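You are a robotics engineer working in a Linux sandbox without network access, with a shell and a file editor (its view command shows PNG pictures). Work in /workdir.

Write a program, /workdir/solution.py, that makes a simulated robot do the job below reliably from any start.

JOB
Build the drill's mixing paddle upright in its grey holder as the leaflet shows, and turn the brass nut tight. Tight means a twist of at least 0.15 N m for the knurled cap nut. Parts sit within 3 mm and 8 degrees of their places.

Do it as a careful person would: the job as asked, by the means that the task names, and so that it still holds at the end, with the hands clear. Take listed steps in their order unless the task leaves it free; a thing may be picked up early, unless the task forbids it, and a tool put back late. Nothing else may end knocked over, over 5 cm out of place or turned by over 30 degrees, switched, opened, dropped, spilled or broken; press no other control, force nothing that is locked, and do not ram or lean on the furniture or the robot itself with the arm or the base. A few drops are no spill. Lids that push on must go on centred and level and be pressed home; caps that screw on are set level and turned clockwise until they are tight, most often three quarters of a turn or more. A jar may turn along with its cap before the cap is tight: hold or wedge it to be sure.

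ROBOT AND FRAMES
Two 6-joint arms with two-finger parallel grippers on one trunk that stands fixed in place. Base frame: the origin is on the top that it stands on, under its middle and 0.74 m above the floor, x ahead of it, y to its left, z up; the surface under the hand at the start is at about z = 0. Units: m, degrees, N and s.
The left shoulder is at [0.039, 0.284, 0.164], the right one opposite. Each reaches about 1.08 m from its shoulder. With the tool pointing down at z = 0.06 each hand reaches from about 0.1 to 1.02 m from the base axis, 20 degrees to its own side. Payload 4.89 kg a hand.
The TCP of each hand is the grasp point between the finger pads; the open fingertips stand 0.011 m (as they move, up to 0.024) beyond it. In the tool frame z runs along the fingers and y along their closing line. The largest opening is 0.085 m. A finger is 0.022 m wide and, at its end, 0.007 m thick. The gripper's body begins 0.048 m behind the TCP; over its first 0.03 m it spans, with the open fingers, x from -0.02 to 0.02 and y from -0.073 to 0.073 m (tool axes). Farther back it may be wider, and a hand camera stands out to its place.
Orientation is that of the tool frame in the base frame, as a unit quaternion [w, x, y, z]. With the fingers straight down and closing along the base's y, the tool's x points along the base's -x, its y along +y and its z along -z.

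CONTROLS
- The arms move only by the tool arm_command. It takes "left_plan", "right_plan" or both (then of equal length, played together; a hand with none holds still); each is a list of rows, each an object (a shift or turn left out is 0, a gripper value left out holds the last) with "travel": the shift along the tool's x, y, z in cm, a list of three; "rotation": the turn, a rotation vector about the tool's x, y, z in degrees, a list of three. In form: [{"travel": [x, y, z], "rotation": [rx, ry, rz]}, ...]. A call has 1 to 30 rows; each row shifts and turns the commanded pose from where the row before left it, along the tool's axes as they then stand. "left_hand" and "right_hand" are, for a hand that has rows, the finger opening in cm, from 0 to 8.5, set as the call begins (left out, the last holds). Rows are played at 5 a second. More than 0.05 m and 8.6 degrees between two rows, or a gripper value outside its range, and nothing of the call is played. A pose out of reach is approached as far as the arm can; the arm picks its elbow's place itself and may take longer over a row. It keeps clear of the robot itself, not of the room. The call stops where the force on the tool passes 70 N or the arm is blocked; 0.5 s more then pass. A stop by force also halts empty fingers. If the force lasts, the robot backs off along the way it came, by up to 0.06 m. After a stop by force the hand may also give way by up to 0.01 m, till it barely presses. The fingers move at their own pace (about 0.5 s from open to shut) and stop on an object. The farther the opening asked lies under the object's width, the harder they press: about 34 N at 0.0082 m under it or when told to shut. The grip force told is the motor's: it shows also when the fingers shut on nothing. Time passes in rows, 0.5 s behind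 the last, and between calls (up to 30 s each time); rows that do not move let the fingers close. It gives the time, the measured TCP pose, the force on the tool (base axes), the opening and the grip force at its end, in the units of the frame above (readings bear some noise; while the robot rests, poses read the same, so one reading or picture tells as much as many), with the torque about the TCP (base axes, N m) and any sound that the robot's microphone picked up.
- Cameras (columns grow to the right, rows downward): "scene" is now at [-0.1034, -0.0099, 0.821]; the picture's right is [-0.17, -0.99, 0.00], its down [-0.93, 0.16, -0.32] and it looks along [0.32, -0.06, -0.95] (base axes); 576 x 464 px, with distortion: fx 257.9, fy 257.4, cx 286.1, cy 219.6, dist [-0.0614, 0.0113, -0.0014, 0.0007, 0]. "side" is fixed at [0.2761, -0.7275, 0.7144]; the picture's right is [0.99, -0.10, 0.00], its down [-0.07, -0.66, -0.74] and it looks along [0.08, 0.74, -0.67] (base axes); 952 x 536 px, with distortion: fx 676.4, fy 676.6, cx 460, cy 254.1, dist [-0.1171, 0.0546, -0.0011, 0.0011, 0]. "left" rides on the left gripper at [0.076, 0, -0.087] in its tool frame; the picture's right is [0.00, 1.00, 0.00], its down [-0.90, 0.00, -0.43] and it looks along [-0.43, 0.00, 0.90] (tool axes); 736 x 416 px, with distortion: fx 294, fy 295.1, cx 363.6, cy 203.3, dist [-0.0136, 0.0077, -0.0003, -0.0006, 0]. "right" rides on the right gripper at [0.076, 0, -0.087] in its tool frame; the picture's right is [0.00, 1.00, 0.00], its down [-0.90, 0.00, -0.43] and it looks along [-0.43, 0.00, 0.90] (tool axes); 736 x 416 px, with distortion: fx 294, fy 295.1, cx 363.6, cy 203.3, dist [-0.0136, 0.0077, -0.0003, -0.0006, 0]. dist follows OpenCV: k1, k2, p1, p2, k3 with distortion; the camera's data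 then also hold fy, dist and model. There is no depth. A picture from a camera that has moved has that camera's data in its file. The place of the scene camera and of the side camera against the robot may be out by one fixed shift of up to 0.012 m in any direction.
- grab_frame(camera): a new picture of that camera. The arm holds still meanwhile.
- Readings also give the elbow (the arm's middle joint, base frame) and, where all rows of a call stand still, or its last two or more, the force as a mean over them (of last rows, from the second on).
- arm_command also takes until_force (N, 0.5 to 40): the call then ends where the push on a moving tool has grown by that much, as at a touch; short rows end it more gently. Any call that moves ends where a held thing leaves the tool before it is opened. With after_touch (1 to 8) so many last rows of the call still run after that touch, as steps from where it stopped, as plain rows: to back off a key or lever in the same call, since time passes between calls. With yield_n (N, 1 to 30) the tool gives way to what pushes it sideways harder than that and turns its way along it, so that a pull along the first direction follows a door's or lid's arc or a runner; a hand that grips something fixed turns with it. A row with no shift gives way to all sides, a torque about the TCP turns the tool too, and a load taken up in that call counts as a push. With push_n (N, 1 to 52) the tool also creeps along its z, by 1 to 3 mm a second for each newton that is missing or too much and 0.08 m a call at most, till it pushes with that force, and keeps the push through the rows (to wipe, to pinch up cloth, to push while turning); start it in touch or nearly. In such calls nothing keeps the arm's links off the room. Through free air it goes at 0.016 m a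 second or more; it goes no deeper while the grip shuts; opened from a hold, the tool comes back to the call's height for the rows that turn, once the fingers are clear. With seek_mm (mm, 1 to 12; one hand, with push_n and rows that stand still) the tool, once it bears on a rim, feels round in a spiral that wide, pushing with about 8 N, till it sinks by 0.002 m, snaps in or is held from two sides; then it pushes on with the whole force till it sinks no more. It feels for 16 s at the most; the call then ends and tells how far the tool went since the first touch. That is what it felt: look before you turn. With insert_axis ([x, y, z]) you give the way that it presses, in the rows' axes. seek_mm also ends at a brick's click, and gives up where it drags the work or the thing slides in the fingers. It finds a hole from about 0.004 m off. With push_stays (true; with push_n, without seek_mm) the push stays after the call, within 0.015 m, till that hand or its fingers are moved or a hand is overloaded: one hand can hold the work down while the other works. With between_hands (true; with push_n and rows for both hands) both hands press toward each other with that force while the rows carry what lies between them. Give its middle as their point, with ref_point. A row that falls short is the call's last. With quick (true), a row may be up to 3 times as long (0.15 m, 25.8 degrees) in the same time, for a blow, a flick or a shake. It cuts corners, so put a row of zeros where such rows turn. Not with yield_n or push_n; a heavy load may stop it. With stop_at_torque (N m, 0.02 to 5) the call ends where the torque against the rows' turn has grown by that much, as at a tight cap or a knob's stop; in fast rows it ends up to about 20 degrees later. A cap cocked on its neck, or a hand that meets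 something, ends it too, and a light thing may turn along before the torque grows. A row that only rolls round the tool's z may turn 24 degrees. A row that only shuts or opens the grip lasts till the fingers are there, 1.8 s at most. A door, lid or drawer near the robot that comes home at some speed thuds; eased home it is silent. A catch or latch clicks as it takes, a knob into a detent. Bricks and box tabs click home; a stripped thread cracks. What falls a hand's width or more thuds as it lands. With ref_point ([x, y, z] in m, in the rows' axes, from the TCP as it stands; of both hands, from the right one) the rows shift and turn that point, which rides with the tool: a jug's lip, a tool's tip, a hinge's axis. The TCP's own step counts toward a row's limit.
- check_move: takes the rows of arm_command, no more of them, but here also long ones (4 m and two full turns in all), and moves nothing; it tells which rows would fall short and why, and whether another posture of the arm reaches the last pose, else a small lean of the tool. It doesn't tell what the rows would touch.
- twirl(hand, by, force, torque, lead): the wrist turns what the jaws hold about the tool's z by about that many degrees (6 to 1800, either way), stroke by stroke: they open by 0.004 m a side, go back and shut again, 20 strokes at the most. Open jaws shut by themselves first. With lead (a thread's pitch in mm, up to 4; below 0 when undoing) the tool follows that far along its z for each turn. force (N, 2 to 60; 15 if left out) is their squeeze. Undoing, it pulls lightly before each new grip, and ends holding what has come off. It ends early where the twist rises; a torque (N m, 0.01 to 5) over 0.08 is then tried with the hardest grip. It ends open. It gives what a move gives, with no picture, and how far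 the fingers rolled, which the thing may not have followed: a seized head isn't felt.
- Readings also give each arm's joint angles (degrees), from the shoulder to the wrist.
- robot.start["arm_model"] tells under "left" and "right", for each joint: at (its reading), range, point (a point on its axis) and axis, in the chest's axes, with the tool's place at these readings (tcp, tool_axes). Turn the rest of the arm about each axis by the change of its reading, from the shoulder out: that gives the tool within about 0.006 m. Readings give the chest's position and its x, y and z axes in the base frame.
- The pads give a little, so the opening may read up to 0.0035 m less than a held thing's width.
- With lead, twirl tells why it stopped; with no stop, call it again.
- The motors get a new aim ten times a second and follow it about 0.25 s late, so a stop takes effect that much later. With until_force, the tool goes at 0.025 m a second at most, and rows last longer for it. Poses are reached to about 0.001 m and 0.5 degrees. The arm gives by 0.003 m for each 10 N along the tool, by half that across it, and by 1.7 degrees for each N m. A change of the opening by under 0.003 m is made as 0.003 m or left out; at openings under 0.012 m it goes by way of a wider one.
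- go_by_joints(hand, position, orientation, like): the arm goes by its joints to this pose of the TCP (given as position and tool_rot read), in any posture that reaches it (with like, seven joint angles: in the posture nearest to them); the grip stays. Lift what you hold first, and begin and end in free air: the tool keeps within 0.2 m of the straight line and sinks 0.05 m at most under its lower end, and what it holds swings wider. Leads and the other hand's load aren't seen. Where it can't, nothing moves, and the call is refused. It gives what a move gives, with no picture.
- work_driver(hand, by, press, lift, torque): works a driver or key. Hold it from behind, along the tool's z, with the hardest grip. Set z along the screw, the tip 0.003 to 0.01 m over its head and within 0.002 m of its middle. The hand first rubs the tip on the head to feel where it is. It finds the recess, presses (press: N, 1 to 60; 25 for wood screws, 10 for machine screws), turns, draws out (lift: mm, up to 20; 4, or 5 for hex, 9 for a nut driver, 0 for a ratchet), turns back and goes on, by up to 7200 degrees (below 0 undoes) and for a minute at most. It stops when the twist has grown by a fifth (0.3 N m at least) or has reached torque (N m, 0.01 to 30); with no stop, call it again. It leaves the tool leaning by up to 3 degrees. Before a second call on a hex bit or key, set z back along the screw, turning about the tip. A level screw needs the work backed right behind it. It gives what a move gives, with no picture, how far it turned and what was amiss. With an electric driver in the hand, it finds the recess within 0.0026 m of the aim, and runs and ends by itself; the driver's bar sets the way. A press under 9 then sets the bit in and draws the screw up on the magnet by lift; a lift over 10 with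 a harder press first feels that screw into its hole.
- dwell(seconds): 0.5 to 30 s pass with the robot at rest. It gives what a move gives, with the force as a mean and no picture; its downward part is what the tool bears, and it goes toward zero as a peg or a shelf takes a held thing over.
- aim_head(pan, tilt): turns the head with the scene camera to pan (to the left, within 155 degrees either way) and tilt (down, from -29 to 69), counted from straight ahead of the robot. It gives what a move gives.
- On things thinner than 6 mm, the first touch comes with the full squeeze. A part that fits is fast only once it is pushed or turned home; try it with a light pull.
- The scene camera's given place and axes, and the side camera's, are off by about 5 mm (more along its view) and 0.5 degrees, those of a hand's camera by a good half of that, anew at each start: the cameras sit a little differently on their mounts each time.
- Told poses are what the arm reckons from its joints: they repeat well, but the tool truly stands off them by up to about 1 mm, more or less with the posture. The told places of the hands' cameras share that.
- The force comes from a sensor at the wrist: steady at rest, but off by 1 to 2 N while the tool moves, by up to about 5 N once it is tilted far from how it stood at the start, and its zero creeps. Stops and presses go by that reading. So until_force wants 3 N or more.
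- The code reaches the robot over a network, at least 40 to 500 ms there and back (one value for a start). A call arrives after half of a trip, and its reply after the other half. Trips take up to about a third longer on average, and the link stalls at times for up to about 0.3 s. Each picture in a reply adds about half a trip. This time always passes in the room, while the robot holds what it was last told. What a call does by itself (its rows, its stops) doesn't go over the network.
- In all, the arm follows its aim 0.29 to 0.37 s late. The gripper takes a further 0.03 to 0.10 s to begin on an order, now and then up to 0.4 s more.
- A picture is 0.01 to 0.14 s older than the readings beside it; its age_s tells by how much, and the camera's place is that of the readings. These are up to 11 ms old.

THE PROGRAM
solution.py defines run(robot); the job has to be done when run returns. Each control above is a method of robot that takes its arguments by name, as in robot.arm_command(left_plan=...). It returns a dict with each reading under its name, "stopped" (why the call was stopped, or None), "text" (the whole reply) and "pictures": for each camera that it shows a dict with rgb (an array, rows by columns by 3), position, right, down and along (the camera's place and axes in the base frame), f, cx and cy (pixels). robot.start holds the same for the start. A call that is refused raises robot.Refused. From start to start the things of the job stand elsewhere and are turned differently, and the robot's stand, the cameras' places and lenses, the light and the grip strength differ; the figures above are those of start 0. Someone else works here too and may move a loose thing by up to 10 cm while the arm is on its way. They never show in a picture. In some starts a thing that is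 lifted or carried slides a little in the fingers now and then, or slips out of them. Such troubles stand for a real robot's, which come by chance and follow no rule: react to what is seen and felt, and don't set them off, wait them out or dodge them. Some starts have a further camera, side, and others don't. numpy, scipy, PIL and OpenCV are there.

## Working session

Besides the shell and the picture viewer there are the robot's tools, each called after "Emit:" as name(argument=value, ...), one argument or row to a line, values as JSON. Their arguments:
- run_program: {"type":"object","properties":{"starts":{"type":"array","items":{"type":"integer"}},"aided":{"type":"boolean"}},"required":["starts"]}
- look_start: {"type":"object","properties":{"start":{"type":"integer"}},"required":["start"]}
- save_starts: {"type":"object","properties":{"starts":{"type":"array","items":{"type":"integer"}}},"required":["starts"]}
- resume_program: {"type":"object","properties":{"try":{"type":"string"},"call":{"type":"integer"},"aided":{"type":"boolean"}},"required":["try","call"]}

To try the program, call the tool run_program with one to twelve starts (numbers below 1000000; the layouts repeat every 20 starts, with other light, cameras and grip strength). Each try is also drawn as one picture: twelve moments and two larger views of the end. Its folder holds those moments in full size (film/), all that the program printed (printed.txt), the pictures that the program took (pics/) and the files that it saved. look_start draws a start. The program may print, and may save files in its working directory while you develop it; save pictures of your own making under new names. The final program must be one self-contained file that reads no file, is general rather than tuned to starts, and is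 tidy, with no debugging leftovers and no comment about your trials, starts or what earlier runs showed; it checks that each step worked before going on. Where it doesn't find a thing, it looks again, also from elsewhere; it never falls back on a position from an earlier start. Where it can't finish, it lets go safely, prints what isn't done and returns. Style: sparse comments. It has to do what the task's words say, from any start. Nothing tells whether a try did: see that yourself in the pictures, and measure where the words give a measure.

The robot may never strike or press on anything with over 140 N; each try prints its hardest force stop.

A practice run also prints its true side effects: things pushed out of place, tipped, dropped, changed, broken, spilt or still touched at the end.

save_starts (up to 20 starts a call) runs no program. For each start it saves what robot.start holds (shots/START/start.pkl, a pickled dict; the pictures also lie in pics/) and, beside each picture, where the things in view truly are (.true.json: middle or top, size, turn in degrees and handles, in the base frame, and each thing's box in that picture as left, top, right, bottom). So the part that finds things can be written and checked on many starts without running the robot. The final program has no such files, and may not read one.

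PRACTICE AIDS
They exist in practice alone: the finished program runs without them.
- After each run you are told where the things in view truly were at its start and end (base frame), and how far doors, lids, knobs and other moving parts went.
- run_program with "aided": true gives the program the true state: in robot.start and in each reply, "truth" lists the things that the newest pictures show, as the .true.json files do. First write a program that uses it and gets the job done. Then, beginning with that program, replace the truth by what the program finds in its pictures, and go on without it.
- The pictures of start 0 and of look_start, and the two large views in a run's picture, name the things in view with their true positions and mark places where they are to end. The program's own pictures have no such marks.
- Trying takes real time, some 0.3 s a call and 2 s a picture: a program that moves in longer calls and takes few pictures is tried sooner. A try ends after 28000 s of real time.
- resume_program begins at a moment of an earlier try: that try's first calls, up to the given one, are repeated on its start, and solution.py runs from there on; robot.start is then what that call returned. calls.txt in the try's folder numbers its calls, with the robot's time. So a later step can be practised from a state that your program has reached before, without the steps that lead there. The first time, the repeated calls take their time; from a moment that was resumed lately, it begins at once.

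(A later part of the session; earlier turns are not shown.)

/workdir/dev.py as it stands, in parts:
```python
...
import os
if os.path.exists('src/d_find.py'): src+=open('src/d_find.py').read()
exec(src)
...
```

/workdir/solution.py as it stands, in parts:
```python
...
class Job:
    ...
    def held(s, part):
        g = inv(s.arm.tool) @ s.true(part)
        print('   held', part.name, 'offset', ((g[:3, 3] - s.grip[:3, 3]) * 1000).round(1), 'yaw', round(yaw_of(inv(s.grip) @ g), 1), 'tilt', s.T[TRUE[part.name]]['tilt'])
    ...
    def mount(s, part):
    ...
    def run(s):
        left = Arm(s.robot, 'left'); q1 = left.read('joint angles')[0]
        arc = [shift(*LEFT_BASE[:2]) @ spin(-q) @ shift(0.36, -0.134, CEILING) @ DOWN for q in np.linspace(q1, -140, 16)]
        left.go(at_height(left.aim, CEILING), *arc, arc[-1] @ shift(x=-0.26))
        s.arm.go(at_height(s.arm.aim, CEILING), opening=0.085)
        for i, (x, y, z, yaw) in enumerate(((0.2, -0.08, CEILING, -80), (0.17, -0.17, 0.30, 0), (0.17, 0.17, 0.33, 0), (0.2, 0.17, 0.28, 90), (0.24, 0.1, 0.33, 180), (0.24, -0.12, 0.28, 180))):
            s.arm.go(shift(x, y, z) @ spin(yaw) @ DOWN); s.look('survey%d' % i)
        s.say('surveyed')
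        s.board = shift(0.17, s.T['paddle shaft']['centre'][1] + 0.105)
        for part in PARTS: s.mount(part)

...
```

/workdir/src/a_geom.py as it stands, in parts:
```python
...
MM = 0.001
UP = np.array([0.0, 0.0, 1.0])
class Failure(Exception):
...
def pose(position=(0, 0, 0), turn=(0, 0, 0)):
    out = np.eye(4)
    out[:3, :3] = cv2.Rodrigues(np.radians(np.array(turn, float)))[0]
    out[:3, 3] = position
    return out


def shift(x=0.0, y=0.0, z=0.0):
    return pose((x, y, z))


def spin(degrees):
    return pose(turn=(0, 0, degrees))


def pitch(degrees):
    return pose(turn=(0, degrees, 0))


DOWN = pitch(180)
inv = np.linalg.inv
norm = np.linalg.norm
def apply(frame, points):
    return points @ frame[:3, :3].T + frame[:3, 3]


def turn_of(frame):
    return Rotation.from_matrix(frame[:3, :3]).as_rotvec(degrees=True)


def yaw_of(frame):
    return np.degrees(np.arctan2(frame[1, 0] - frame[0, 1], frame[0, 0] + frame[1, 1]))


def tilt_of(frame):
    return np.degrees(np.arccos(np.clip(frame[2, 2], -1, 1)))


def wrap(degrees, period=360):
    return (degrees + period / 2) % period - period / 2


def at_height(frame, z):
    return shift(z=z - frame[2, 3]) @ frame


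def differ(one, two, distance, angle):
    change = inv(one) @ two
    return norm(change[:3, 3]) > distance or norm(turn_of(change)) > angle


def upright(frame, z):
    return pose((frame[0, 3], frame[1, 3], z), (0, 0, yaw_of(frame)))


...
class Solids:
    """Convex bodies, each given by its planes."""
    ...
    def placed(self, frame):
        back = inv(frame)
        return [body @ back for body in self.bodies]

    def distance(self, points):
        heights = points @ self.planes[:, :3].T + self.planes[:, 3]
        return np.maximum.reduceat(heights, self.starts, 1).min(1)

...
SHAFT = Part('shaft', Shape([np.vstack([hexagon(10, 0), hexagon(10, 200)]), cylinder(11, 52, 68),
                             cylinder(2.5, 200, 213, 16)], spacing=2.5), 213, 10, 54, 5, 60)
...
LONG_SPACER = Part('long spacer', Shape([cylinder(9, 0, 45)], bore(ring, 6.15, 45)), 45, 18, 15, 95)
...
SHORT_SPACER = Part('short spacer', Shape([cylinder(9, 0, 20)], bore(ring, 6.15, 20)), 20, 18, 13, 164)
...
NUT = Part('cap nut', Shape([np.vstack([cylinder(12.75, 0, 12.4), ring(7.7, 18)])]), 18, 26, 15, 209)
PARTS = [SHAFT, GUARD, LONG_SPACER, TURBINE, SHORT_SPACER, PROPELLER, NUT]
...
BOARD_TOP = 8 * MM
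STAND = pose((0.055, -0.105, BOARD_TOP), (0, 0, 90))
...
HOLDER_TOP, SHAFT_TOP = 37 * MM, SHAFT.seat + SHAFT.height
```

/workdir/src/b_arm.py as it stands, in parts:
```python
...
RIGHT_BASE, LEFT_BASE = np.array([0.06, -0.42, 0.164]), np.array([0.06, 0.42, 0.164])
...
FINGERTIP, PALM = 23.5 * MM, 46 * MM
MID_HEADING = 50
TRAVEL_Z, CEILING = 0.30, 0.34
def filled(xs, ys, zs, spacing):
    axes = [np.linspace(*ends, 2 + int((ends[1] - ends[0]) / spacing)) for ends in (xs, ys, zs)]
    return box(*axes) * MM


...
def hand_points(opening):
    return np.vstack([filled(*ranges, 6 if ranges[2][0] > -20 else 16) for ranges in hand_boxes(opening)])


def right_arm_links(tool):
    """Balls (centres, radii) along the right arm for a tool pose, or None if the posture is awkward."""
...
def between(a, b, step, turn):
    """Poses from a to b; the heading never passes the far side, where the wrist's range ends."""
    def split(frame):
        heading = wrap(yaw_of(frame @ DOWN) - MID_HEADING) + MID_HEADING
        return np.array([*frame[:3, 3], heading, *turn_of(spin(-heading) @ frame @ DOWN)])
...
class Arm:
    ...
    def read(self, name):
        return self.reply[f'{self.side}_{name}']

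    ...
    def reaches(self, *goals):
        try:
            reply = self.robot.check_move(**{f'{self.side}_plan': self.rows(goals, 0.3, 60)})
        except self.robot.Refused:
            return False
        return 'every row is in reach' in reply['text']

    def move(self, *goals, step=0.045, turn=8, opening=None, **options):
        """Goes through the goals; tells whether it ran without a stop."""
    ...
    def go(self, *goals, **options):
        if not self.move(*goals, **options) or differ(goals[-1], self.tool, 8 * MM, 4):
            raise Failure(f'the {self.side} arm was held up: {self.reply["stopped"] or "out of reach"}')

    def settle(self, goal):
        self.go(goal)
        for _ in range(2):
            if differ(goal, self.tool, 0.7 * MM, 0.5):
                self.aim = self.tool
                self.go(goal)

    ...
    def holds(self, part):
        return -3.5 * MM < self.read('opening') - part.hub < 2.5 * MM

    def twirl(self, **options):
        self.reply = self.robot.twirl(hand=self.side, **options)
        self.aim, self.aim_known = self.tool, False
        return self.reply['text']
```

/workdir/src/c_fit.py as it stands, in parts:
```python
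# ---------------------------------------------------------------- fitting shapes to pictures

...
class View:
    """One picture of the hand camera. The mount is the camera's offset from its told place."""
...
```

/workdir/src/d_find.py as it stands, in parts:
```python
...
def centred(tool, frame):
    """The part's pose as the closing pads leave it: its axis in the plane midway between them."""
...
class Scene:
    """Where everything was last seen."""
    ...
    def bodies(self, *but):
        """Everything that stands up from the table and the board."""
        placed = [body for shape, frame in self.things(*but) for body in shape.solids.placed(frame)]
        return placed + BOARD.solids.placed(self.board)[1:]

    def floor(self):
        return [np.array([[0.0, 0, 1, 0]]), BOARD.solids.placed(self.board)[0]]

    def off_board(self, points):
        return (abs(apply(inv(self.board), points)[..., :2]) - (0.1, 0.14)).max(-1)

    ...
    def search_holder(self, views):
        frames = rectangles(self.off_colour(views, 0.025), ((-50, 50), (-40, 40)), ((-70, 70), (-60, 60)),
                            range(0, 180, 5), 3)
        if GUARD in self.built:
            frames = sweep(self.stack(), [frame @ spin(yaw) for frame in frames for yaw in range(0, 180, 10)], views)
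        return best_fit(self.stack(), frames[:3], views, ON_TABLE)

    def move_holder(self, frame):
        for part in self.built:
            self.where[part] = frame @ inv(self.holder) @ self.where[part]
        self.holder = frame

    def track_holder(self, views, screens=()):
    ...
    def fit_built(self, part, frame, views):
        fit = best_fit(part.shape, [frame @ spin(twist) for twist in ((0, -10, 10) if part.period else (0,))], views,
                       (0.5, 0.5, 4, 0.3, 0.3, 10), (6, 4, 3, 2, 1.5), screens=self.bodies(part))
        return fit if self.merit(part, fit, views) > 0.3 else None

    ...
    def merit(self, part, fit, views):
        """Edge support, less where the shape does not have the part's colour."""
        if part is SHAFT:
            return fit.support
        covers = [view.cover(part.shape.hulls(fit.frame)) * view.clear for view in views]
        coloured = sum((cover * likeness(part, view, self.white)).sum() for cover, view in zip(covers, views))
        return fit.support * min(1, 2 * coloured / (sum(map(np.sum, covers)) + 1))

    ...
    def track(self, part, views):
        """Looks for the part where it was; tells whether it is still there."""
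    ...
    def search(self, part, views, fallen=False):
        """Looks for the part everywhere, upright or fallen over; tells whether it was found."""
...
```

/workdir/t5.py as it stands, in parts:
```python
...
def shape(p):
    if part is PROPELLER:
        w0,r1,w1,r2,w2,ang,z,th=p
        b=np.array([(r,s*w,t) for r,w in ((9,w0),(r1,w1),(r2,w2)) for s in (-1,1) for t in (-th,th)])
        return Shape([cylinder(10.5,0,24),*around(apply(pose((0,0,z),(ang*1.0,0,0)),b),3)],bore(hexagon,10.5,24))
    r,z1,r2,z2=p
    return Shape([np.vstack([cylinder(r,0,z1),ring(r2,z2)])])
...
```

```bash
cd /workdir && python3 - <<'E'
s=open('src/d_find.py').read()
s=s.replace("return fit if self.merit(part, fit, views) > 0.3 else None","return fit.frame if fit.support > 0.36 else None")
open('src/d_find.py','w').write(s)
E
cat > src/e_job.py <<'E'

# ---------------------------------------------------------------- planning

SURVEY = [(0.2, -0.08, 0.34, -80), (0.17, -0.17, 0.3, 0), (0.17, 0.17, 0.33, 0), (0.2, 0.17, 0.28, 90),
          (0.24, 0.1, 0.33, 180), (0.24, -0.12, 0.28, 180)]
SECOND_SURVEY = [(0.3, -0.25, 0.3, 150), (0.3, -0.25, 0.3, 30), (0.32, 0, 0.3, 0), (0.3, 0.22, 0.3, 0),
                 (0.28, 0.26, 0.3, 100), (0.3, 0.05, 0.3, 170)]
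CROSSING = shift(0.26, 0, TRAVEL_Z) @ spin(MID_HEADING) @ DOWN
OPEN, SPARE = 0.085, 0.016


def cheapest(options, surcharge):
    """Yields (cost, option) pairs' options by total cost; surcharges are worked out late, and None rules one out."""
    heap = [(cost, k, False, option) for k, (cost, option) in enumerate(options)]
    heapq.heapify(heap)
    while heap:
        cost, k, complete, option = heapq.heappop(heap)
        if complete:
            yield option
        elif (extra := surcharge(option)) is not None:
            heapq.heappush(heap, (cost + extra, k, True, option))


def crowding(tools, hand, solids):
    """A cost for passing close to things with the hand or the arm; None where they would touch."""
    gap = 0.012
    for tool in tools:
        links = right_arm_links(tool)
        if links is None:
            return None
        gap = min(gap, solids.distance(apply(tool, hand)).min(), (solids.distance(links[0]) - links[1]).min())
        if gap < 1.5 * MM:
            return None
    return 0.25 * ((0.012 - gap) / MM) ** 2


def heading_cost(tool, now):
    heading = yaw_of(tool @ DOWN)
    return 0.04 * abs(wrap(heading - MID_HEADING)) + 0.02 * abs(wrap(heading - yaw_of(now @ DOWN)))


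def raised(tool):
    return at_height(tool, max(tool[2, 3], TRAVEL_Z))


def grips(part, frame):
    """Tool poses in the part's frame, with costs: the fingers close across the hub and may lean about that line."""
    ends = [np.eye(4)] + [shift(z=part.height) @ DOWN] * (part in (LONG_SPACER, SHORT_SPACER))
    headings = range(30, 360, 60) if part is SHAFT else range(0, 360, 15)
    depths = [(0, part.bite, 8 * MM), (14, 0.7 * part.bite, 8 * MM), (10, part.bite + 6 * MM, 0)]
    for end, heading, lean, (cost, bite, reach) in product(ends, headings, range(-48, 49, 12), depths):
        level = part.height - bite + reach * np.cos(np.radians(lean)) + 11 * MM * abs(np.sin(np.radians(lean)))
        grip = spin(heading) @ shift(z=level) @ pitch(lean) @ DOWN @ shift(z=reach - FINGERTIP)
        slant = tilt_of(frame @ end @ grip @ DOWN)
        if slant < 52 and (reach or lean):
            yield cost + 0.5 * abs(lean) + 0.3 * slant, (end, grip)


def approach(part, tool):
    """From afar, near and just clear to the grip; the last leg is plumb, to clear pegs and sockets."""
    clear = shift(z=0.045 if part is SHAFT else 0.018) @ tool
    near = clear @ shift(z=-0.04)
    return [raised(near), near, clear, tool]


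# ---------------------------------------------------------------- the job

class Job:
    def __init__(self, robot):
        self.robot, self.arm = robot, Arm(robot, 'right')
        self.mount, self.scene = np.eye(4), None
        self.held, self.in_hand = None, None
        self.tight = False

    def run(self):
        self.park_left_arm()
        self.survey()
        for part in PARTS:
            self.build_in(part)
        self.tighten()
        self.square_up()

    # looking

    def look(self):
        picture = self.robot.grab_frame(camera='right')['pictures']['right']
        return View(picture, self.arm.tool, self.arm.read('opening'), self.mount)

    def route(self, *goals):
        """A way over everything to the goals, if the arm can follow one."""
        for detour in ([], [CROSSING]):
            way = [raised(self.arm.aim), *detour, raised(goals[0]), *goals]
            if self.arm.reaches(*way):
                return way
        return None

    def tour(self, stops):
        for x, y, z, heading in stops:
            if way := self.route(shift(x, y, z) @ spin(heading) @ DOWN):
                self.arm.go(*way, opening=OPEN)
                yield self.look()

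    def look_at(self, point, distance, headings):
        """A view of a point from the side that the first reachable heading gives."""
        hand, solids = hand_points(OPEN), Solids(self.scene.bodies())
        for heading in headings:
            tool = shift(*point[:2], 0.275) @ spin(heading) @ DOWN @ shift(x=distance)
            if crowding([tool], hand, solids) == 0 and (way := self.route(tool)):
                self.arm.go(*way)
                return self.look()
        raise Failure('no place to look from')

    def look_at_stack(self, turn=0):
        heading = yaw_of(self.arm.aim @ DOWN) + turn
        return self.look_at(self.scene.holder[:3, 3], 0.05, heading + np.array([0, 40, -40, 90, -90, 140, -140, 180]))

    def park_left_arm(self):
        left = Arm(self.robot, 'left')
        arc = [shift(*LEFT_BASE[:2]) @ spin(-swing) @ shift(0.36, -0.134, CEILING) @ DOWN
               for swing in np.linspace(left.read('joint angles')[0], -140, 16)]
        left.go(at_height(left.aim, CEILING), *arc, arc[-1] @ shift(x=-0.26))

    def survey(self):
        self.arm.go(at_height(self.arm.aim, CEILING))
        views = list(self.tour(SURVEY))
        try:
            self.scene = Scene(views, self.mount)
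        except Failure:
            views += self.tour(SECOND_SURVEY)
            self.scene = Scene(views, self.mount)
        self.read_label(views)

    def read_label(self, views):
        for turn in (90, -90):
            if self.scene.read_label(views):
                return
            views = [self.look_at(self.scene.holder[:3, 3], 0.1, yaw_of(self.scene.holder) + turn + np.array([0, 25, -25, 180]))]
        self.scene.read_label(views)

    def find_holder(self):
        views = list(self.tour(SURVEY))
        if self.scene.track_holder(views):
            return
        fit = self.scene.search_holder(views)
        if fit.support < 0.35:
            raise Failure('the holder was not found again')
        turn = 180 * (abs(yaw_of(inv(self.scene.holder) @ fit.frame)) > 90)
        self.scene.move_holder(fit.frame @ spin(turn))

    def find(self, part):
        self.scene.where.pop(part, None)
        for stops in (SURVEY, SECOND_SURVEY):
            views = list(self.tour(stops))
            if self.scene.search(part, views) or self.scene.search(part, views, fallen=True):
                return
        raise Failure(f'the {part.name} was not found')

    def steady(self, part, views, tolerance):
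        """Updates the part's place from the views; tells whether it has stayed put."""
        before = self.scene.where[part]
        if self.scene.track(part, views):
            return not differ(before, self.scene.where[part], tolerance, 10)
        if part is SHAFT or not self.scene.search(part, views[-1:]):
            del self.scene.where[part]
        return False

    # picking up and putting down

    def plan_pick(self, part):
        frame, hand = self.scene.where[part], hand_points(part.hub + SPARE)
        fingers = np.vstack([points[points[:, 2] > -0.015] for points in (hand, hand_points(part.hub))])
        others = Solids(self.scene.bodies(part))
        close = Solids(self.scene.floor() + part.shape.solids.placed(frame)[1:])

        def surcharge(option):
            way = approach(part, frame @ option[0] @ option[1])
            if min(close.distance(apply(way[-1], points)).min() for points in (fingers, hand)) < 1 * MM:
                return None
            return crowding([*way[:0:-1], *between(way[1], way[0], 0.07, 90)], hand, others)

        options = [(cost + heading_cost(frame @ end @ grip, self.arm.aim), (end, grip))
                   for cost, (end, grip) in grips(part, frame)]
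        for end, grip in islice(cheapest(options, surcharge), 25):
            if way := self.route(*approach(part, frame @ end @ grip)):
                self.scene.where[part] = frame @ end
                return grip, way[:-3]
        raise Failure(f'the {part.name} cannot be reached')

    def reach_for(self, part):
        """Brings the open fingers round the part, looking twice on the way; gives the grip."""
        for _ in range(8):
            if part not in self.scene.where:
                self.find(part)
            grip, way = self.plan_pick(part)
            self.arm.go(*way, opening=part.hub + SPARE)
            views = [self.look()]
            if not self.steady(part, views, 5 * MM):
                continue
            self.arm.go(*approach(part, self.scene.where[part] @ grip)[:2])
            views.append(self.look())
            if not self.steady(part, views, 3 * MM):
                continue
            _, near, clear, tool = approach(part, self.scene.where[part] @ grip)
            if self.arm.move(clear, tool, step=0.005, until_force=6):
                return grip
            self.arm.go(clear, near, step=0.02)
        raise Failure(f'the fingers did not get round the {part.name}')

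    def pick(self, part):
        grip = self.reach_for(part)
        frame = self.scene.where[part]
        way = approach(part, frame @ grip)
        self.arm.fingers(0)
        if not self.arm.holds(part):
            self.arm.fingers(part.hub + SPARE)
            self.arm.go(*way[-2::-1], step=0.02)
            raise Failure(f'the fingers missed the {part.name}')
        self.held, self.in_hand = part, inv(self.arm.tool) @ centred(self.arm.tool, frame)
        del self.scene.where[part]
        self.arm.go(way[2], step=0.008)
        self.arm.go(way[1], way[0])

    def plan_delivery(self, part, target, spins, lift, but=()):
        """The target turned about its axis so that the hand can bring the held part there from lift above."""
        hand, solids = hand_points(part.hub + SPARE), Solids(self.scene.bodies(*but))

        def tools(frame):
            return [shift(z=z) @ frame @ inv(self.in_hand) for z in (lift, lift / 2, 0.008)]

        options = [(heading_cost(tools(target @ spin(turn))[0], self.arm.aim), target @ spin(turn)) for turn in spins]
        for frame in islice(cheapest(options, lambda frame: crowding(tools(frame), hand, solids)), 12):
            if way := self.route(*tools(frame)):
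                return frame, way[:-4]
        raise Failure(f'no way to deliver the {part.name}')

    def let_go(self):
        self.arm.fingers(self.held.hub + SPARE - 2 * MM)
        self.held = None
        self.arm.go(shift(z=0.02) @ self.arm.aim, step=0.01)
        self.arm.go(raised(self.arm.aim))

    def put_down(self):
        """Stands the held part on a free spot, or the shaft back in its stand."""
        part, scene = self.held, self.scene
        if part is SHAFT:
            target, spins = scene.board @ STAND, range(0, 360, 60)
        else:
            spots = filled((100, 300), (-300, 300), (20, 20), 10)
            room = np.minimum(Solids(scene.bodies()).distance(spots), abs(scene.off_board(spots)) + 0.02)
            spot = spots[room.argmax()]
            target, spins = shift(*spot[:2], BOARD_TOP * (scene.off_board(spot) < 0)), range(0, 360, 15)
        frame, way = self.plan_delivery(part, target, spins, 0.05)
        above = shift(z=0.05) @ frame @ inv(self.in_hand)
        self.arm.go(*way, raised(above), above)
        self.arm.move(shift(z=-0.055) @ above, step=0.004, until_force=4)
        scene.where[part] = frame
        self.let_go()

    def free_hand(self):
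        if self.held and self.arm.holds(self.held):
            self.arm.go(raised(self.arm.aim), step=0.015)
            self.put_down()
        self.held = None
        self.arm.go(raised(self.arm.aim), step=0.02)

    # building

    def build_in(self, part):
        for tries_left in range(4, -1, -1):
            try:
                self.pick(part)
                return self.thread(part)
            except Failure as failure:
                if not tries_left:
                    raise
                print(f'{part.name}: {failure}; trying again')
                self.free_hand()
                if self.seated(part, self.scene.holder):
                    return

    def check_grip(self, part, view):
        fit = fit_held(part, self.arm.tool @ self.in_hand, view)
        if not self.arm.holds(part) or fit.support < 0.28:
            raise Failure('it is not in the fingers as it was taken')
        self.in_hand = inv(self.arm.tool) @ fit.frame

    def thread(self, part):
        scene, arm = self.scene, self.arm
        entry = HOLDER_TOP if part is SHAFT else SHAFT_TOP
        # The stud must not meet the palm, so the lowest parts slide the rest of the way.
        lowest = part.seat if part is SHAFT else max(part.seat, SHAFT_TOP - 0.066 + part.bite - part.height)
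        frame, way = self.plan_delivery(part, scene.holder @ shift(z=lowest), range(0, 360, part.period or 15),
                                        entry + 0.02 - lowest, but=[SHAFT])
        turn = yaw_of(inv(scene.holder) @ frame)

        def tool_for(z, twist=0):
            return scene.holder @ spin(turn + twist) @ shift(z=z) @ inv(self.in_hand)

        def foot():
            return (arm.tool @ self.in_hand)[2, 3]

        aside = shift(z=0.025) @ tool_for(entry + 0.02)
        aside[:2, 3] -= 0.07 * aside[:2, 0] / norm(aside[:2, 0])
        if way_aside := self.route(aside):
            arm.go(*way_aside)
            view = self.look()
            self.check_grip(part, view)
            if not scene.track_holder([view], part.shape.solids.placed(arm.tool @ self.in_hand)):
                self.put_down()
                self.find_holder()
                raise Failure('the holder was not where it had been')
        else:
            arm.go(*way, raised(tool_for(entry + 0.02)))
        for twist in (0, 0, 4, -4):
            arm.go(tool_for(entry + 0.02))
            self.check_grip(part, self.look())
            arm.settle(tool_for(entry + 0.005, twist))
            enough = part.seat + 0.009 if part is NUT else lowest + 0.005
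            for seek in (True, True, False):
                arm.move(shift(z=lowest - 0.003 - foot()) @ arm.aim, step=0.004, until_force=4)
                if not arm.holds(part):
                    raise Failure('it left the fingers')
                if foot() < enough or not seek or part is NUT:
                    break
                arm.move(arm.aim, arm.aim, push_n=10, seek_mm=4, insert_axis=(-arm.aim[2, :3]).tolist())
            if foot() < enough:
                break
            arm.go(shift(z=entry + 0.02 - foot()) @ arm.aim, step=0.01)
        else:
            raise Failure('it does not go on')
        self.let_go()
        if not self.seated(part, scene.holder @ spin(turn)):
            raise Failure('it is not on its seat')

    def seated(self, part, frame):
        """Looks at the part's seat; the nut may still be loose on its stud."""
        height = part.seat + 5 * MM * (part is NUT)
        for turn in (0, 90):
            views = [self.look_at_stack(turn)]
            for twist in range(0, part.period or 1, 60):
                found = self.scene.fit_built(part, frame @ spin(twist) @ shift(z=height), views)
                if found is not None and abs(found[2, 3] - height) < 3 * MM:
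                    self.scene.where[part] = upright(frame @ spin(yaw_of(inv(frame) @ found)), height)
                    self.scene.built.append(part)
                    self.scene.track_holder(views)
                    return True
        return False

    def grip_nut(self):
        """Brings the open fingers plumb round the nut on its stud."""
        grip = shift(z=NUT.height - NUT.bite + 3 * MM) @ DOWN @ shift(z=-FINGERTIP)
        for heading in (MID_HEADING, MID_HEADING - 50, MID_HEADING + 50):
            tool = shift(*self.scene.where[NUT][:3, 3]) @ spin(heading) @ grip
            if way := self.route(shift(z=0.03) @ tool, tool):
                self.arm.go(*way[:-1], opening=NUT.hub + SPARE)
                self.arm.settle(shift(z=0.02) @ tool)
                if self.arm.move(tool, step=0.004, until_force=5):
                    return
        raise Failure('the fingers did not get round the nut')

    def tighten(self):
        self.grip_nut()
        for _ in range(8):
            if 'rose to the torque' in self.arm.twirl(by=720, force=15, torque=0.25, lead=0.8):
                break
        else:
            raise Failure('the nut did not get tight')
        self.arm.go(raised(self.arm.aim), step=0.02)
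        self.scene.where[NUT] = at_height(self.scene.where[NUT], NUT.seat)
        self.tight = True

    def square_up(self):
        self.look_at_stack()


def run(robot):
    job = Job(robot)
    try:
        job.run()
        print('The paddle is built and its nut is tight.')
    except Failure as failure:
        left = [part.name for part in PARTS if not job.scene or part not in job.scene.built]
        print(f'Stopped: {failure}. Not done:', ', '.join(left + ['tightening the nut'] * (not job.tight)))
        try:
            job.free_hand()
        except Failure:
            pass
E
cat > src/t_dev.py <<'E'


# ---- dev harness
import pickle, builtins, time, traceback
np.set_printoptions(suppress=True, precision=1, linewidth=220)
LOG = open('log.txt', 'w'); TRUTH = {}; LOOKS = []; JOB = []
TRUE = {'shaft': 'paddle shaft', 'splash guard': 'splash guard', 'long spacer': 'long spacer', 'turbine': 'six-blade turbine', 'short spacer': 'short spacer', 'propeller': 'three-blade propeller', 'cap nut': 'knurled cap nut'}
def log(*a): builtins.print(*a, file=LOG, flush=True)
def print(*a): log('PRINT', *a); builtins.print(*a)
def fr(f): return '%s tilt %.1f yaw %.1f' % (f[:3, 3] * 1000, tilt_of(f), yaw_of(f))
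def tr(part):
    t = TRUTH.get(TRUE[part.name])
    return 'true c %s yaw %s tilt %s' % (np.array(t['centre']) * 1000, t['yaw'], t['tilt']) if t else ''
def pf(part, f): return 'c %s yaw %.1f tilt %.1f' % (apply(f, UP * part.height / 2) * 1000, yaw_of(f), tilt_of(f))
class Spy:
    def __init__(s, robot): s.r = robot; s.start = robot.start; s.Refused = robot.Refused; s.n = 0
    def __getattr__(s, name):
        def call(**kw):
            s.n += 1; r = getattr(s.r, name)(**kw)
            for t in r.get('truth') or []: TRUTH[t['name']] = t
            extra = [l for l in r['text'].split('\n') if not l.startswith(('t:', 'left', 'right', 'chest', 'head', 'truth'))]
            if name == 'check_move':
                if 'every row is in reach' not in r['text']: log('   #%d check' % s.n, r['text'][:260].replace('\n', ' '))
            elif name == 'grab_frame':
                a = JOB[0].arm; LOOKS.append(dict(tag=traceback.extract_stack()[-3].name, truth=r.get('truth'), tool=a.tool, opening=a.read('opening'), mount=JOB[0].mount.copy(), call=s.n)); pickle.dump(LOOKS, open('log.pkl', 'wb'))
                log('   #%d look %d' % (s.n, len(LOOKS) - 1))
            else:
                w, x, y, z = r['right_tool_rot']; f = pose(r['right_position'], Rotation.from_quat([x, y, z, w]).as_rotvec(degrees=True))
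                log('   #%d t%.0f' % (s.n, r['t']), name if name != 'arm_command' else '', {k: v for k, v in kw.items() if 'plan' not in k and k != 'insert_axis'} or '', fr(f @ DOWN), 'F', r['right_wrist_force'], 'M', r['right_moment'], 'op', r['right_opening'], ' '.join(extra)[:200])
            return r
        return call
def spy(cls, name, after):
    old = getattr(cls, name)
    def new(s, *a, **k):
        try: out = old(s, *a, **k)
        except Failure as e: log(name, 'FAILED', e); raise
        log(name, after(s, out, *a, **k)); return out
    setattr(cls, name, new)
spy(Scene, 'track', lambda s, o, p, v: '%s %s %s | %s' % (p.name, o, pf(p, s.where[p]), tr(p)))
spy(Scene, 'search', lambda s, o, p, v, fallen=False: '%s %s %s %s | %s' % (p.name, 'fallen' * fallen, o, pf(p, s.where[p]) if p in s.where else '', tr(p)))
spy(Scene, 'track_holder', lambda s, o, *a: '%s %s | %s' % (o, fr(s.holder), TRUTH.get('paddle holder', {}).get('centre')))
spy(Scene, 'fit_built', lambda s, o, p, f, v: '%s %s | %s' % (p.name, o is not None and pf(p, o), tr(p)))
spy(Job, 'check_grip', lambda s, o, p, v: '%s | %s' % (pf(p, s.arm.tool @ s.in_hand), tr(p)))
spy(Job, 'plan_pick', lambda s, o, p: '== %s lean %.0f z %.1f' % (p.name, tilt_of(o[0] @ DOWN), o[0][2, 3] * 1000))
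_fit_held = fit_held
def fit_held(part, frame, view):
    f = _fit_held(part, frame, view); d = inv(frame) @ f.frame
    log('  held support %.2f %s shift %s turn %s' % (f.support, 'slid' if f.slack[0] > 0.002 else 'steady', ((apply(f.frame, UP * part.height) - apply(frame, UP * part.height)) @ view.tool[:3, :3]) * 1000, turn_of(d))); return f
_init = Job.__init__
def init(s, robot): _init(s, robot); JOB.append(s)
Job.__init__ = init
_run = run
def run(robot):
    try: _run(Spy(robot))
    except Exception: print(traceback.format_exc())
E
cat > mk.sh <<'E'
#!/bin/bash
cd /workdir; cat src/a_geom.py src/b_arm.py src/c_fit.py src/d_find.py src/e_job.py "$@" > solution.py; python3 -m py_compile solution.py && wc -l solution.py
E
chmod +x mk.sh; ./mk.sh src/t_dev.py
```

```text
1194 solution.py
```

Emit:
run_program(
  starts=[1,2],
  aided=true,
)

```text
start 1: the program ran to its end; ended at 482 s after 220 calls; force stops 0; side effects: none; picture: runs/013_start1/film.png
truly, at the start (base frame, m): paddle holder middle [0.2, -0.211, 0.019], turned 135.0 degrees; paddle shaft middle [0.225, -0.03, 0.114], turned -90.0 degrees; splash guard middle [0.197, 0.194, 0.019], turned 135.0 degrees; long spacer middle [0.23, 0.045, 0.031], turned -90.0 degrees; six-blade turbine middle [0.075, 0.177, 0.02], turned 137.0 degrees; short spacer middle [0.166, -0.032, 0.018], turned -156.0 degrees; three-blade propeller middle [0.137, 0.069, 0.02], turned 38.0 degrees; knurled cap nut middle [0.102, -0.063, 0.017], turned -98.0 degrees; paddle leaflet middle [0.414, 0.089, 0.133], turned -89.0 degrees
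truly, at the end (base frame, m): paddle holder middle [0.199, -0.211, 0.019], turned 135.0 degrees; paddle shaft middle [0.199, -0.211, 0.111], turned -112.0 degrees; splash guard middle [0.199, -0.211, 0.084], turned 112.0 degrees; long spacer middle [0.199, -0.211, 0.118], turned -85.0 degrees; six-blade turbine middle [0.199, -0.211, 0.152], turned 128.0 degrees; short spacer middle [0.199, -0.211, 0.174], turned -130.0 degrees; three-blade propeller middle [0.197, -0.208, 0.196], turned 128.0 degrees; knurled cap nut middle [0.199, -0.211, 0.218], turned -91.0 degrees; paddle parts board middle [0.17, 0.075, 0.02], turned -90.0 degrees
The paddle is built and its nut is tight.

start 2: the program ran to its end; ended at 287 s after 247 calls; force stops 0; side effects: none; picture: runs/013_start2/film.png
truly, at the start (base frame, m): paddle holder middle [0.147, -0.213, 0.019], turned 17.0 degrees; paddle shaft middle [0.225, -0.03, 0.114], turned -90.0 degrees; splash guard middle [0.21, 0.15, 0.019], turned -90.0 degrees; long spacer middle [0.26, 0.017, 0.031], turned -177.0 degrees; six-blade turbine middle [0.079, 0.264, 0.012], turned 177.0 degrees; short spacer middle [0.145, -0.015, 0.018], turned 106.0 degrees; three-blade propeller middle [0.105, 0.077, 0.02], turned -70.0 degrees; knurled cap nut middle [0.128, -0.094, 0.009], turned -45.0 degrees; paddle leaflet middle [0.452, 0.061, 0.133], turned -84.0 degrees
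truly, at the end (base frame, m): paddle holder middle [0.147, -0.213, 0.019], turned 17.0 degrees; paddle shaft middle [0.147, -0.214, 0.111], turned -103.0 degrees; splash guard middle [0.147, -0.214, 0.084], turned -83.0 degrees; long spacer middle [0.26, 0.017, 0.031], turned -176.0 degrees; six-blade turbine middle [0.079, 0.264, 0.012], turned 177.0 degrees; short spacer middle [0.145, -0.015, 0.018], turned 106.0 degrees; three-blade propeller middle [0.105, 0.077, 0.02], turned -70.0 degrees; knurled cap nut middle [0.128, -0.094, 0.009], turned -45.0 degrees; paddle leaflet middle [0.452, 0.061, 0.133], turned -84.0 degrees; paddle parts board middle [0.17, 0.075, 0.02], turned -90.0 degrees
long spacer: the fingers did not get round the long spacer; trying again
long spacer: the fingers did not get round the long spacer; trying again
long spacer: the fingers did not get round the long spacer; trying again
long spacer: the fingers did not get round the long spacer; trying again
Stopped: the fingers did not get round the long spacer. Not done: long spacer, turbine, short spacer, propeller, cap nut, tightening the nut
```

```bash
cd /workdir && grep -n "" runs/013_start2/log.txt | sed -n '/== long/,$p' | head -40 | cut -c1-260; echo; cut -c1-250 runs/013_start1/log.txt | sed -n '1,75p'
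```

```text
80:plan_pick == long spacer lean 0 z 53.5
81:   #69 t104  {'right_hand': 3.4000000000000004} [258.4  16.3 300.5] tilt 0.3 yaw 56.1 F [0.1, 0.5, -0.3] M [-0.08, 0.0, 0.02] op 0.0344 
82:   #70 look 16
83:track long spacer True c [260.3  17.3  22.5] yaw 7.2 tilt 0.0 | true c [260.  17.  31.] yaw -176.0 tilt 0
84:plan_pick == long spacer lean 0 z 53.5
85:   #72 t106  {'right_hand': 3.4000000000000004} [259.6  16.9 301. ] tilt 0.1 yaw 52.3 F [0.2, 0.4, -0.5] M [-0.06, 0.01, 0.0] op 0.0344 
86:   #73 look 17
87:track long spacer True c [260.2  17.7  22.5] yaw 7.6 tilt 0.0 | true c [260.  17.  31.] yaw -176.0 tilt 0
88:   #74 t108   [261.2  17.1 111.4] tilt 0.1 yaw 52.3 F [-0.4, 0.1, -0.1] M [-0.01, -0.07, 0.02] op 0.0344 
89:   #75 look 18
90:track long spacer True c [259.   16.5  30.5] yaw 8.7 tilt 0.0 | true c [260.  17.  31.] yaw -176.0 tilt 0
91:plan_pick == long spacer lean 0 z 53.5
92:   #77 t111  {'right_hand': 3.4000000000000004} [259.4  16.5 300.1] tilt 0.1 yaw 53.3 F [0.4, 0.6, -0.2] M [-0.09, 0.05, 0.0] op 0.0344 
93:   #78 look 19
94:track long spacer True c [260.1  17.7  22.5] yaw 12.5 tilt 0.0 | true c [260.  17.  31.] yaw -176.0 tilt 0
95:plan_pick == long spacer lean 0 z 53.5
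96:   #80 t113  {'right_hand': 3.4000000000000004} [260.5  17.3 299.8] tilt 0.1 yaw 57.2 F [-0.3, 1.3, -1.5] M [-0.18, -0.06, -0.01] op 0.0344 
97:   #81 look 20
98:track long spacer True c [261.2  20.6  14.8] yaw 14.1 tilt 4.5 | true c [260.  17.  31.] yaw -176.0 tilt 0
99:plan_pick == long spacer lean 0 z 53.5
100:   #83 t115  {'right_hand': 3.4000000000000004} [264.8  24.6 300.2] tilt 4.6 yaw 58.9 F [-0.5, -0.4, -0.6] M [0.05, -0.08, 0.01] op 0.0344 
101:   #84 look 21
102:track long spacer True c [260.1  17.5  22.5] yaw 13.7 tilt 0.0 | true c [260.  17.  31.] yaw -176.0 tilt 0
103:plan_pick == long spacer lean 0 z 53.5
104:   #86 t117  {'right_hand': 3.4000000000000004} [260.6  17.1 299.4] tilt 0.1 yaw 58.8 F [-0.3, 1.0, -0.2] M [-0.14, -0.05, 0.01] op 0.0344 
105:   #87 look 22
106:track long spacer True c [259.8  18.1  22.5] yaw 2.8 tilt 0.0 | true c [260.  17.  31.] yaw -176.0 tilt 0
107:plan_pick == long spacer lean 0 z 53.5
108:   #89 t119  {'right_hand': 3.4000000000000004} [259.8  18.2 299.4] tilt 0.3 yaw 47.6 F [0.5, 0.0, -0.4] M [0.01, 0.08, 0.02] op 0.0344 
109:   #90 look 23
110:track long spacer True c [260.3  17.8  22.5] yaw 5.8 tilt 0.0 | true c [260.  17.  31.] yaw -176.0 tilt 0
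111:   #91 t121   [261.1  17.8 111.1] tilt 0.2 yaw 50.6 F [-0.8, -0.5, -0.2] M [0.08, -0.11, 0.02] op 0.0344 
112:   #92 look 24
113:track long spacer True c [258.9  16.4  30.5] yaw 2.4 tilt 0.0 | true c [260.  17.  31.] yaw -176.0 tilt 0
114:plan_pick == long spacer lean 0 z 53.5
115:   #94 t124  {'right_hand': 3.4000000000000004} [259.3  15.7 299.7] tilt 0.1 yaw 47.1 F [-0.9, 0.7, -0.2] M [-0.09, -0.13, 0.01] op 0.0344 
116:   #95 look 25
117:track long spacer True c [260.2  17.5  22.5] yaw -0.2 tilt 0.0 | true c [260.  17.  31.] yaw -176.0 tilt 0
118:PRINT long spacer: the fingers did not get round the long spacer; trying again
119:   #96 t126   [259.3  15.7 299.6] tilt 0.1 yaw 47.2 F [-0.8, 0.8, -0.6] M [-0.11, -0.1, 0.0] op 0.0344 

   #1 t7   [ 538.3 -158.3  270.8] tilt 0.0 yaw 0.0 F [-0.2, 0.2, 0.0] M [-0.03, -0.04, 0.01] op 0.0851 
   #2 t10   [ 538.3 -158.2  270.8] tilt 0.0 yaw 0.0 F [-0.3, 0.3, -0.1] M [-0.05, -0.06, 0.03] op 0.0851 
   #3 t11   [ 538.  -158.3  340.2] tilt 0.1 yaw 0.0 F [-0.6, -0.1, -1.3] M [-0.02, -0.11, 0.01] op 0.0851 
   #5 t14  {'right_hand': 8.5} [199.7 -80.1 340.1] tilt 0.2 yaw -80.1 F [-0.1, -0.2, -0.5] M [0.01, -0.08, 0.02] op 0.0851 
   #6 look 0
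   #8 t18  {'right_hand': 8.5} [ 170.4 -170.3  300.4] tilt 0.3 yaw 0.2 F [-0.5, 1.1, -0.1] M [-0.16, -0.11, 0.03] op 0.0851 
   #9 look 1
   #11 t21  {'right_hand': 8.5} [170.6 169.9 330.5] tilt 0.2 yaw 0.1 F [0.2, -0.1, -0.5] M [-0.01, -0.03, 0.03] op 0.0851 
   #12 look 2
   #14 t25  {'right_hand': 8.5} [199.8 169.9 280.4] tilt 0.2 yaw 90.1 F [-1.2, 0.1, -0.4] M [-0.02, -0.19, 0.03] op 0.0851 
   #15 look 3
   #17 t29  {'right_hand': 8.5} [240.3  99.8 330.6] tilt 0.3 yaw -180.0 F [-1.1, 0.6, -0.5] M [-0.09, -0.16, 0.0] op 0.0851 
   #18 look 4
   #20 t32  {'right_hand': 8.5} [ 240.  -120.   280.2] tilt 0.4 yaw 179.9 F [-0.3, 0.9, 0.4] M [-0.15, -0.09, 0.03] op 0.0851 
   #21 look 5
search splash guard  True c [197.3 194.   19. ] yaw -5.2 tilt 0.0 | true c [197. 194.  19.] yaw 135.0 tilt 0
search turbine  True c [ 75.1 176.8  20. ] yaw 17.4 tilt 0.0 | true c [ 75. 177.  20.] yaw 137.0 tilt 0
search propeller  True c [134.1  66.6  20. ] yaw 38.4 tilt 0.0 | true c [137.  69.  20.] yaw 38.0 tilt 0
search cap nut  True c [101.7 -63.2  17. ] yaw 3.0 tilt 0.0 | true c [102. -63.  17.] yaw -98.0 tilt 0
search long spacer  True c [230.2  44.6  30.5] yaw -14.3 tilt 0.0 | true c [230.  45.  31.] yaw -90.0 tilt 0
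search short spacer  True c [165.8 -32.3  18. ] yaw -1.9 tilt 0.0 | true c [166. -32.  18.] yaw -156.0 tilt 0
plan_pick == shaft lean 0 z 182.5
   #23 t39  {'right_hand': 2.6} [225.4 -30.  300.8] tilt 0.3 yaw 60.5 F [-0.3, -0.3, -0.4] M [0.02, -0.06, 0.03] op 0.0261 
   #24 look 6
track shaft True c [224.9 -30.5 114.5] yaw 90.3 tilt 0.3 | true c [225. -30. 114.] yaw -90.0 tilt 0
   #25 t40   [224.7 -31.  276.2] tilt 0.3 yaw 60.7 F [-0.2, 0.2, -0.2] M [-0.02, -0.03, 0.01] op 0.0261 
   #26 look 7
track shaft True c [225.  -30.5 114.5] yaw 90.3 tilt 0.3 | true c [225. -30. 114.] yaw -90.0 tilt 0
   #27 t45  {'until_force': 6} [225.1 -30.4 191.4] tilt 0.3 yaw 60.1 F [-0.9, 0.0, 0.5] M [-0.01, -0.16, 0.03] op 0.0261 
   #28 t46  {'right_hand': 0} [225.1 -30.4 191.6] tilt 0.3 yaw 60.1 F [-0.7, 0.3, 0.7] M [-0.04, -0.13, 0.02] op 0.0099 
   #29 t48   [224.5 -30.7 235.5] tilt 0.3 yaw 60.6 F [-0.4, 0.4, -2.2] M [-0.06, -0.07, 0.01] op 0.0099 
   #30 t50   [224.4 -30.9 300.2] tilt 0.3 yaw 60.6 F [-0.9, -0.1, -2.3] M [0.01, -0.15, 0.03] op 0.0099 
   #33 t52   [ 250.  -162.5  265.3] tilt 0.0 yaw 44.9 F [-1.0, -0.5, -1.9] M [0.07, -0.15, 0.01] op 0.0099 
   #34 look 8
  held support 0.51 steady shift [-0.   0.3 -0. ] turn [ 0.  -0.1 -0.2]
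check_grip c [ 249.6 -162.2  188.2] yaw 75.0 tilt 0.2 | true c [ 250. -162.  173.] yaw -105.0 tilt 0
track_holder True [ 198.9 -211.     0. ] tilt 0.0 yaw 134.9 | [0.2, -0.211, 0.019]
   #35 t53   [ 199.8 -211.   240. ] tilt 0.2 yaw 44.9 F [-0.3, 0.3, -2.0] M [-0.06, -0.07, 0.01] op 0.0099 
   #36 look 9
  held support 0.51 steady shift [0.3 0.  0.2] turn [-0.3 -0.2 -0.1]
check_grip c [ 199.7 -210.5  162.7] yaw 74.9 tilt 0.5 | true c [ 200. -211.  147.] yaw -105.0 tilt 0
   #37 t54   [ 200.5 -210.9  225.7] tilt 0.4 yaw 45.0 F [0.1, 0.7, -2.3] M [-0.12, -0.16, 0.02] op 0.0099 
   #38 t55   [ 199.7 -210.7  225.4] tilt 0.7 yaw 45.0 F [0.9, 1.0, -2.2] M [-0.04, -0.2, 0.04] op 0.0099 
   #39 t58  {'until_force': 4} [ 199.3 -211.6  204.2] tilt 0.9 yaw 45.0 F [-0.5, 0.5, -0.3] M [-0.07, -0.11, 0.02] op 0.0099 stopped in row 8 (right hand): the force on the tool changed by as much as was asked; the commanded pose now lies on the row'
   #40 t75  {'push_n': 10, 'seek_mm': 4} [ 200.2 -211.7  203.7] tilt 1.0 yaw 44.9 F [-1.1, 0.4, 8.0] M [-0.01, 0.03, 0.01] op 0.0099 the right tool went since the first touch: [0.0008, -0.0003, -0.0005]
   #41 t76  {'until_force': 4} [ 200.1 -211.7  203.8] tilt 1.1 yaw 44.9 F [-0.9, 0.2, -0.1] M [-0.07, -0.03, 0.03] op 0.0099 stopped in row 2 (right hand): the force on the tool changed by as much as was asked; the commanded pose now lies on the row'
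   #42 t93  {'push_n': 10, 'seek_mm': 4} [ 200.8 -211.4  203.2] tilt 0.8 yaw 44.7 F [-1.3, -0.4, 4.9] M [0.13, 0.17, 0.0] op 0.0099 the right tool went since the first touch: [0.0005, 0.0, -0.0005]
   #43 t94  {'until_force': 4} [ 200.8 -211.5  203.3] tilt 0.7 yaw 44.7 F [-0.3, -0.1, -1.5] M [0.02, -0.06, -0.01] op 0.0099 stopped in row 2 (right hand): the force on the tool changed by as much as was asked; the commanded pose now lies on the row
   #44 t96   [ 201.4 -212.1  240.9] tilt 0.9 yaw 45.2 F [-1.1, 0.1, -1.6] M [-0.04, -0.2, 0.02] op 0.0099 
   #45 t97   [ 199.3 -210.9  240.3] tilt 0.7 yaw 44.7 F [-0.9, 0.0, -1.8] M [-0.02, -0.15, 0.02] op 0.0099 
   #46 look 10
  held support 0.63 slid shift [-1.9 -0.1  5.7] turn [ 0.7  1.1 -0.1]
check_grip c [ 198.  -211.1  157.4] yaw 74.6 tilt 1.4 | true c [ 199. -210.  148.] yaw -105.0 tilt 1
   #47 t98   [ 198.8 -211.9  235.1] tilt 1.0 yaw 44.7 F [-2.5, -0.8, 8.4] M [-0.04, -0.07, 0.06] op 0.0099 
   #48 t99   [ 198.9 -211.   235. ] tilt 0.9 yaw 45.2 F [-2.0, -0.5, 18.1] M [0.09, -0.11, 0.0] op 0.0099 
   #49 t100   [ 199.1 -211.9  232.6] tilt 0.9 yaw 45.0 F [-1.6, -0.8, 20.0] M [0.05, -0.18, 0.02] op 0.0099 
   #50 t101  {'until_force': 4} [ 199.  -212.5  231.9] tilt 1.0 yaw 45.0 F [0.2, 0.6, -3.1] M [-0.11, 0.02, 0.02] op 0.0099 stopped in row 2 (right hand): the force on the tool changed by as much as was asked; the commanded pose now lies on the row's
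   #51 t121  {'push_n': 10, 'seek_mm': 4} [ 199.  -213.2  198.4] tilt 0.9 yaw 44.3 F [-1.0, 0.6, 4.9] M [0.04, -0.28, 0.02] op 0.0099 the right tool went since the first touch: [0.0007, -0.0003, -0.0005]
   #52 t122  {'until_force': 4} [ 199.  -213.1  198.4] tilt 0.9 yaw 44.6 F [0.0, 0.2, -1.0] M [-0.03, -0.02, 0.02] op 0.0099 stopped in row 2 (right hand): the force on the tool changed by as much as was asked; the commanded pose now lies on the row'
   #53 t124  {'right_hand': 2.4} [ 198.  -213.1  198.3] tilt 0.9 yaw 44.6 F [-0.3, 0.0, -0.2] M [-0.03, -0.09, 0.02] op 0.0244 
   #54 t125   [ 197.9 -213.3  218.4] tilt 0.9 yaw 44.6 F [-0.5, 0.1, -0.8] M [-0.03, -0.11, 0.05] op 0.0244 
   #55 t126   [ 198.8 -213.4  300.4] tilt 1.0 yaw 44.6 F [0.0, 0.8, -0.6] M [-0.12, -0.02, 0.02] op 0.0244 
   #57 t128   [ 164.3 -246.8  275.1] tilt 0.3 yaw 44.9 F [-0.5, -0.2, -0.3] M [0.04, -0.1, 0.04] op 0.0244 
   #58 look 11
fit_built shaft c [ 199.2 -210.9  111.1] yaw 72.8 tilt 0.1 | true c [ 199. -211.  111.] yaw -105.0 tilt 0
track_holder True [ 199.3 -210.8    0. ] tilt 0.0 yaw 135.0 | [0.199, -0.211, 0.019]
plan_pick == splash guard lean 0 z 31.5
   #60 t131  {'right_hand': 4.0} [197.2 194.6 298.8] tilt 0.5 yaw 54.7 F [-1.3, 0.5, -0.5] M [-0.08, -0.22, 0.02] op 0.0403 
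   #61 look 12
track splash guard True c [197.2 193.8  19. ] yaw -6.1 tilt 0.0 | true c [197. 194.  19.] yaw 135.0 tilt 0
   #62 t134   [198.  194.7  97.7] tilt 0.1 yaw 54.3 F [-0.8, 0.8, 0.0] M [-0.14, -0.14, 0.03] op 0.0403 
   #63 look 13
track splash guard True c [197.1 194.1  19. ] yaw -5.9 tilt 0.0 | true c [197. 194.  19.] yaw 135.0 tilt 0
   #64 t137  {'until_force': 6} [197.8 194.6  39.3] tilt 0.1 yaw 53.7 F [-0.8, 0.3, -0.4] M [-0.07, -0.15, 0.03] op 0.0403 
   #65 t138  {'right_hand': 0} [197.8 194.7  39.5] tilt 0.1 yaw 53.7 F [-0.6, 0.3, 0.3] M [-0.07, -0.16, 0.03] op 0.0238 
```

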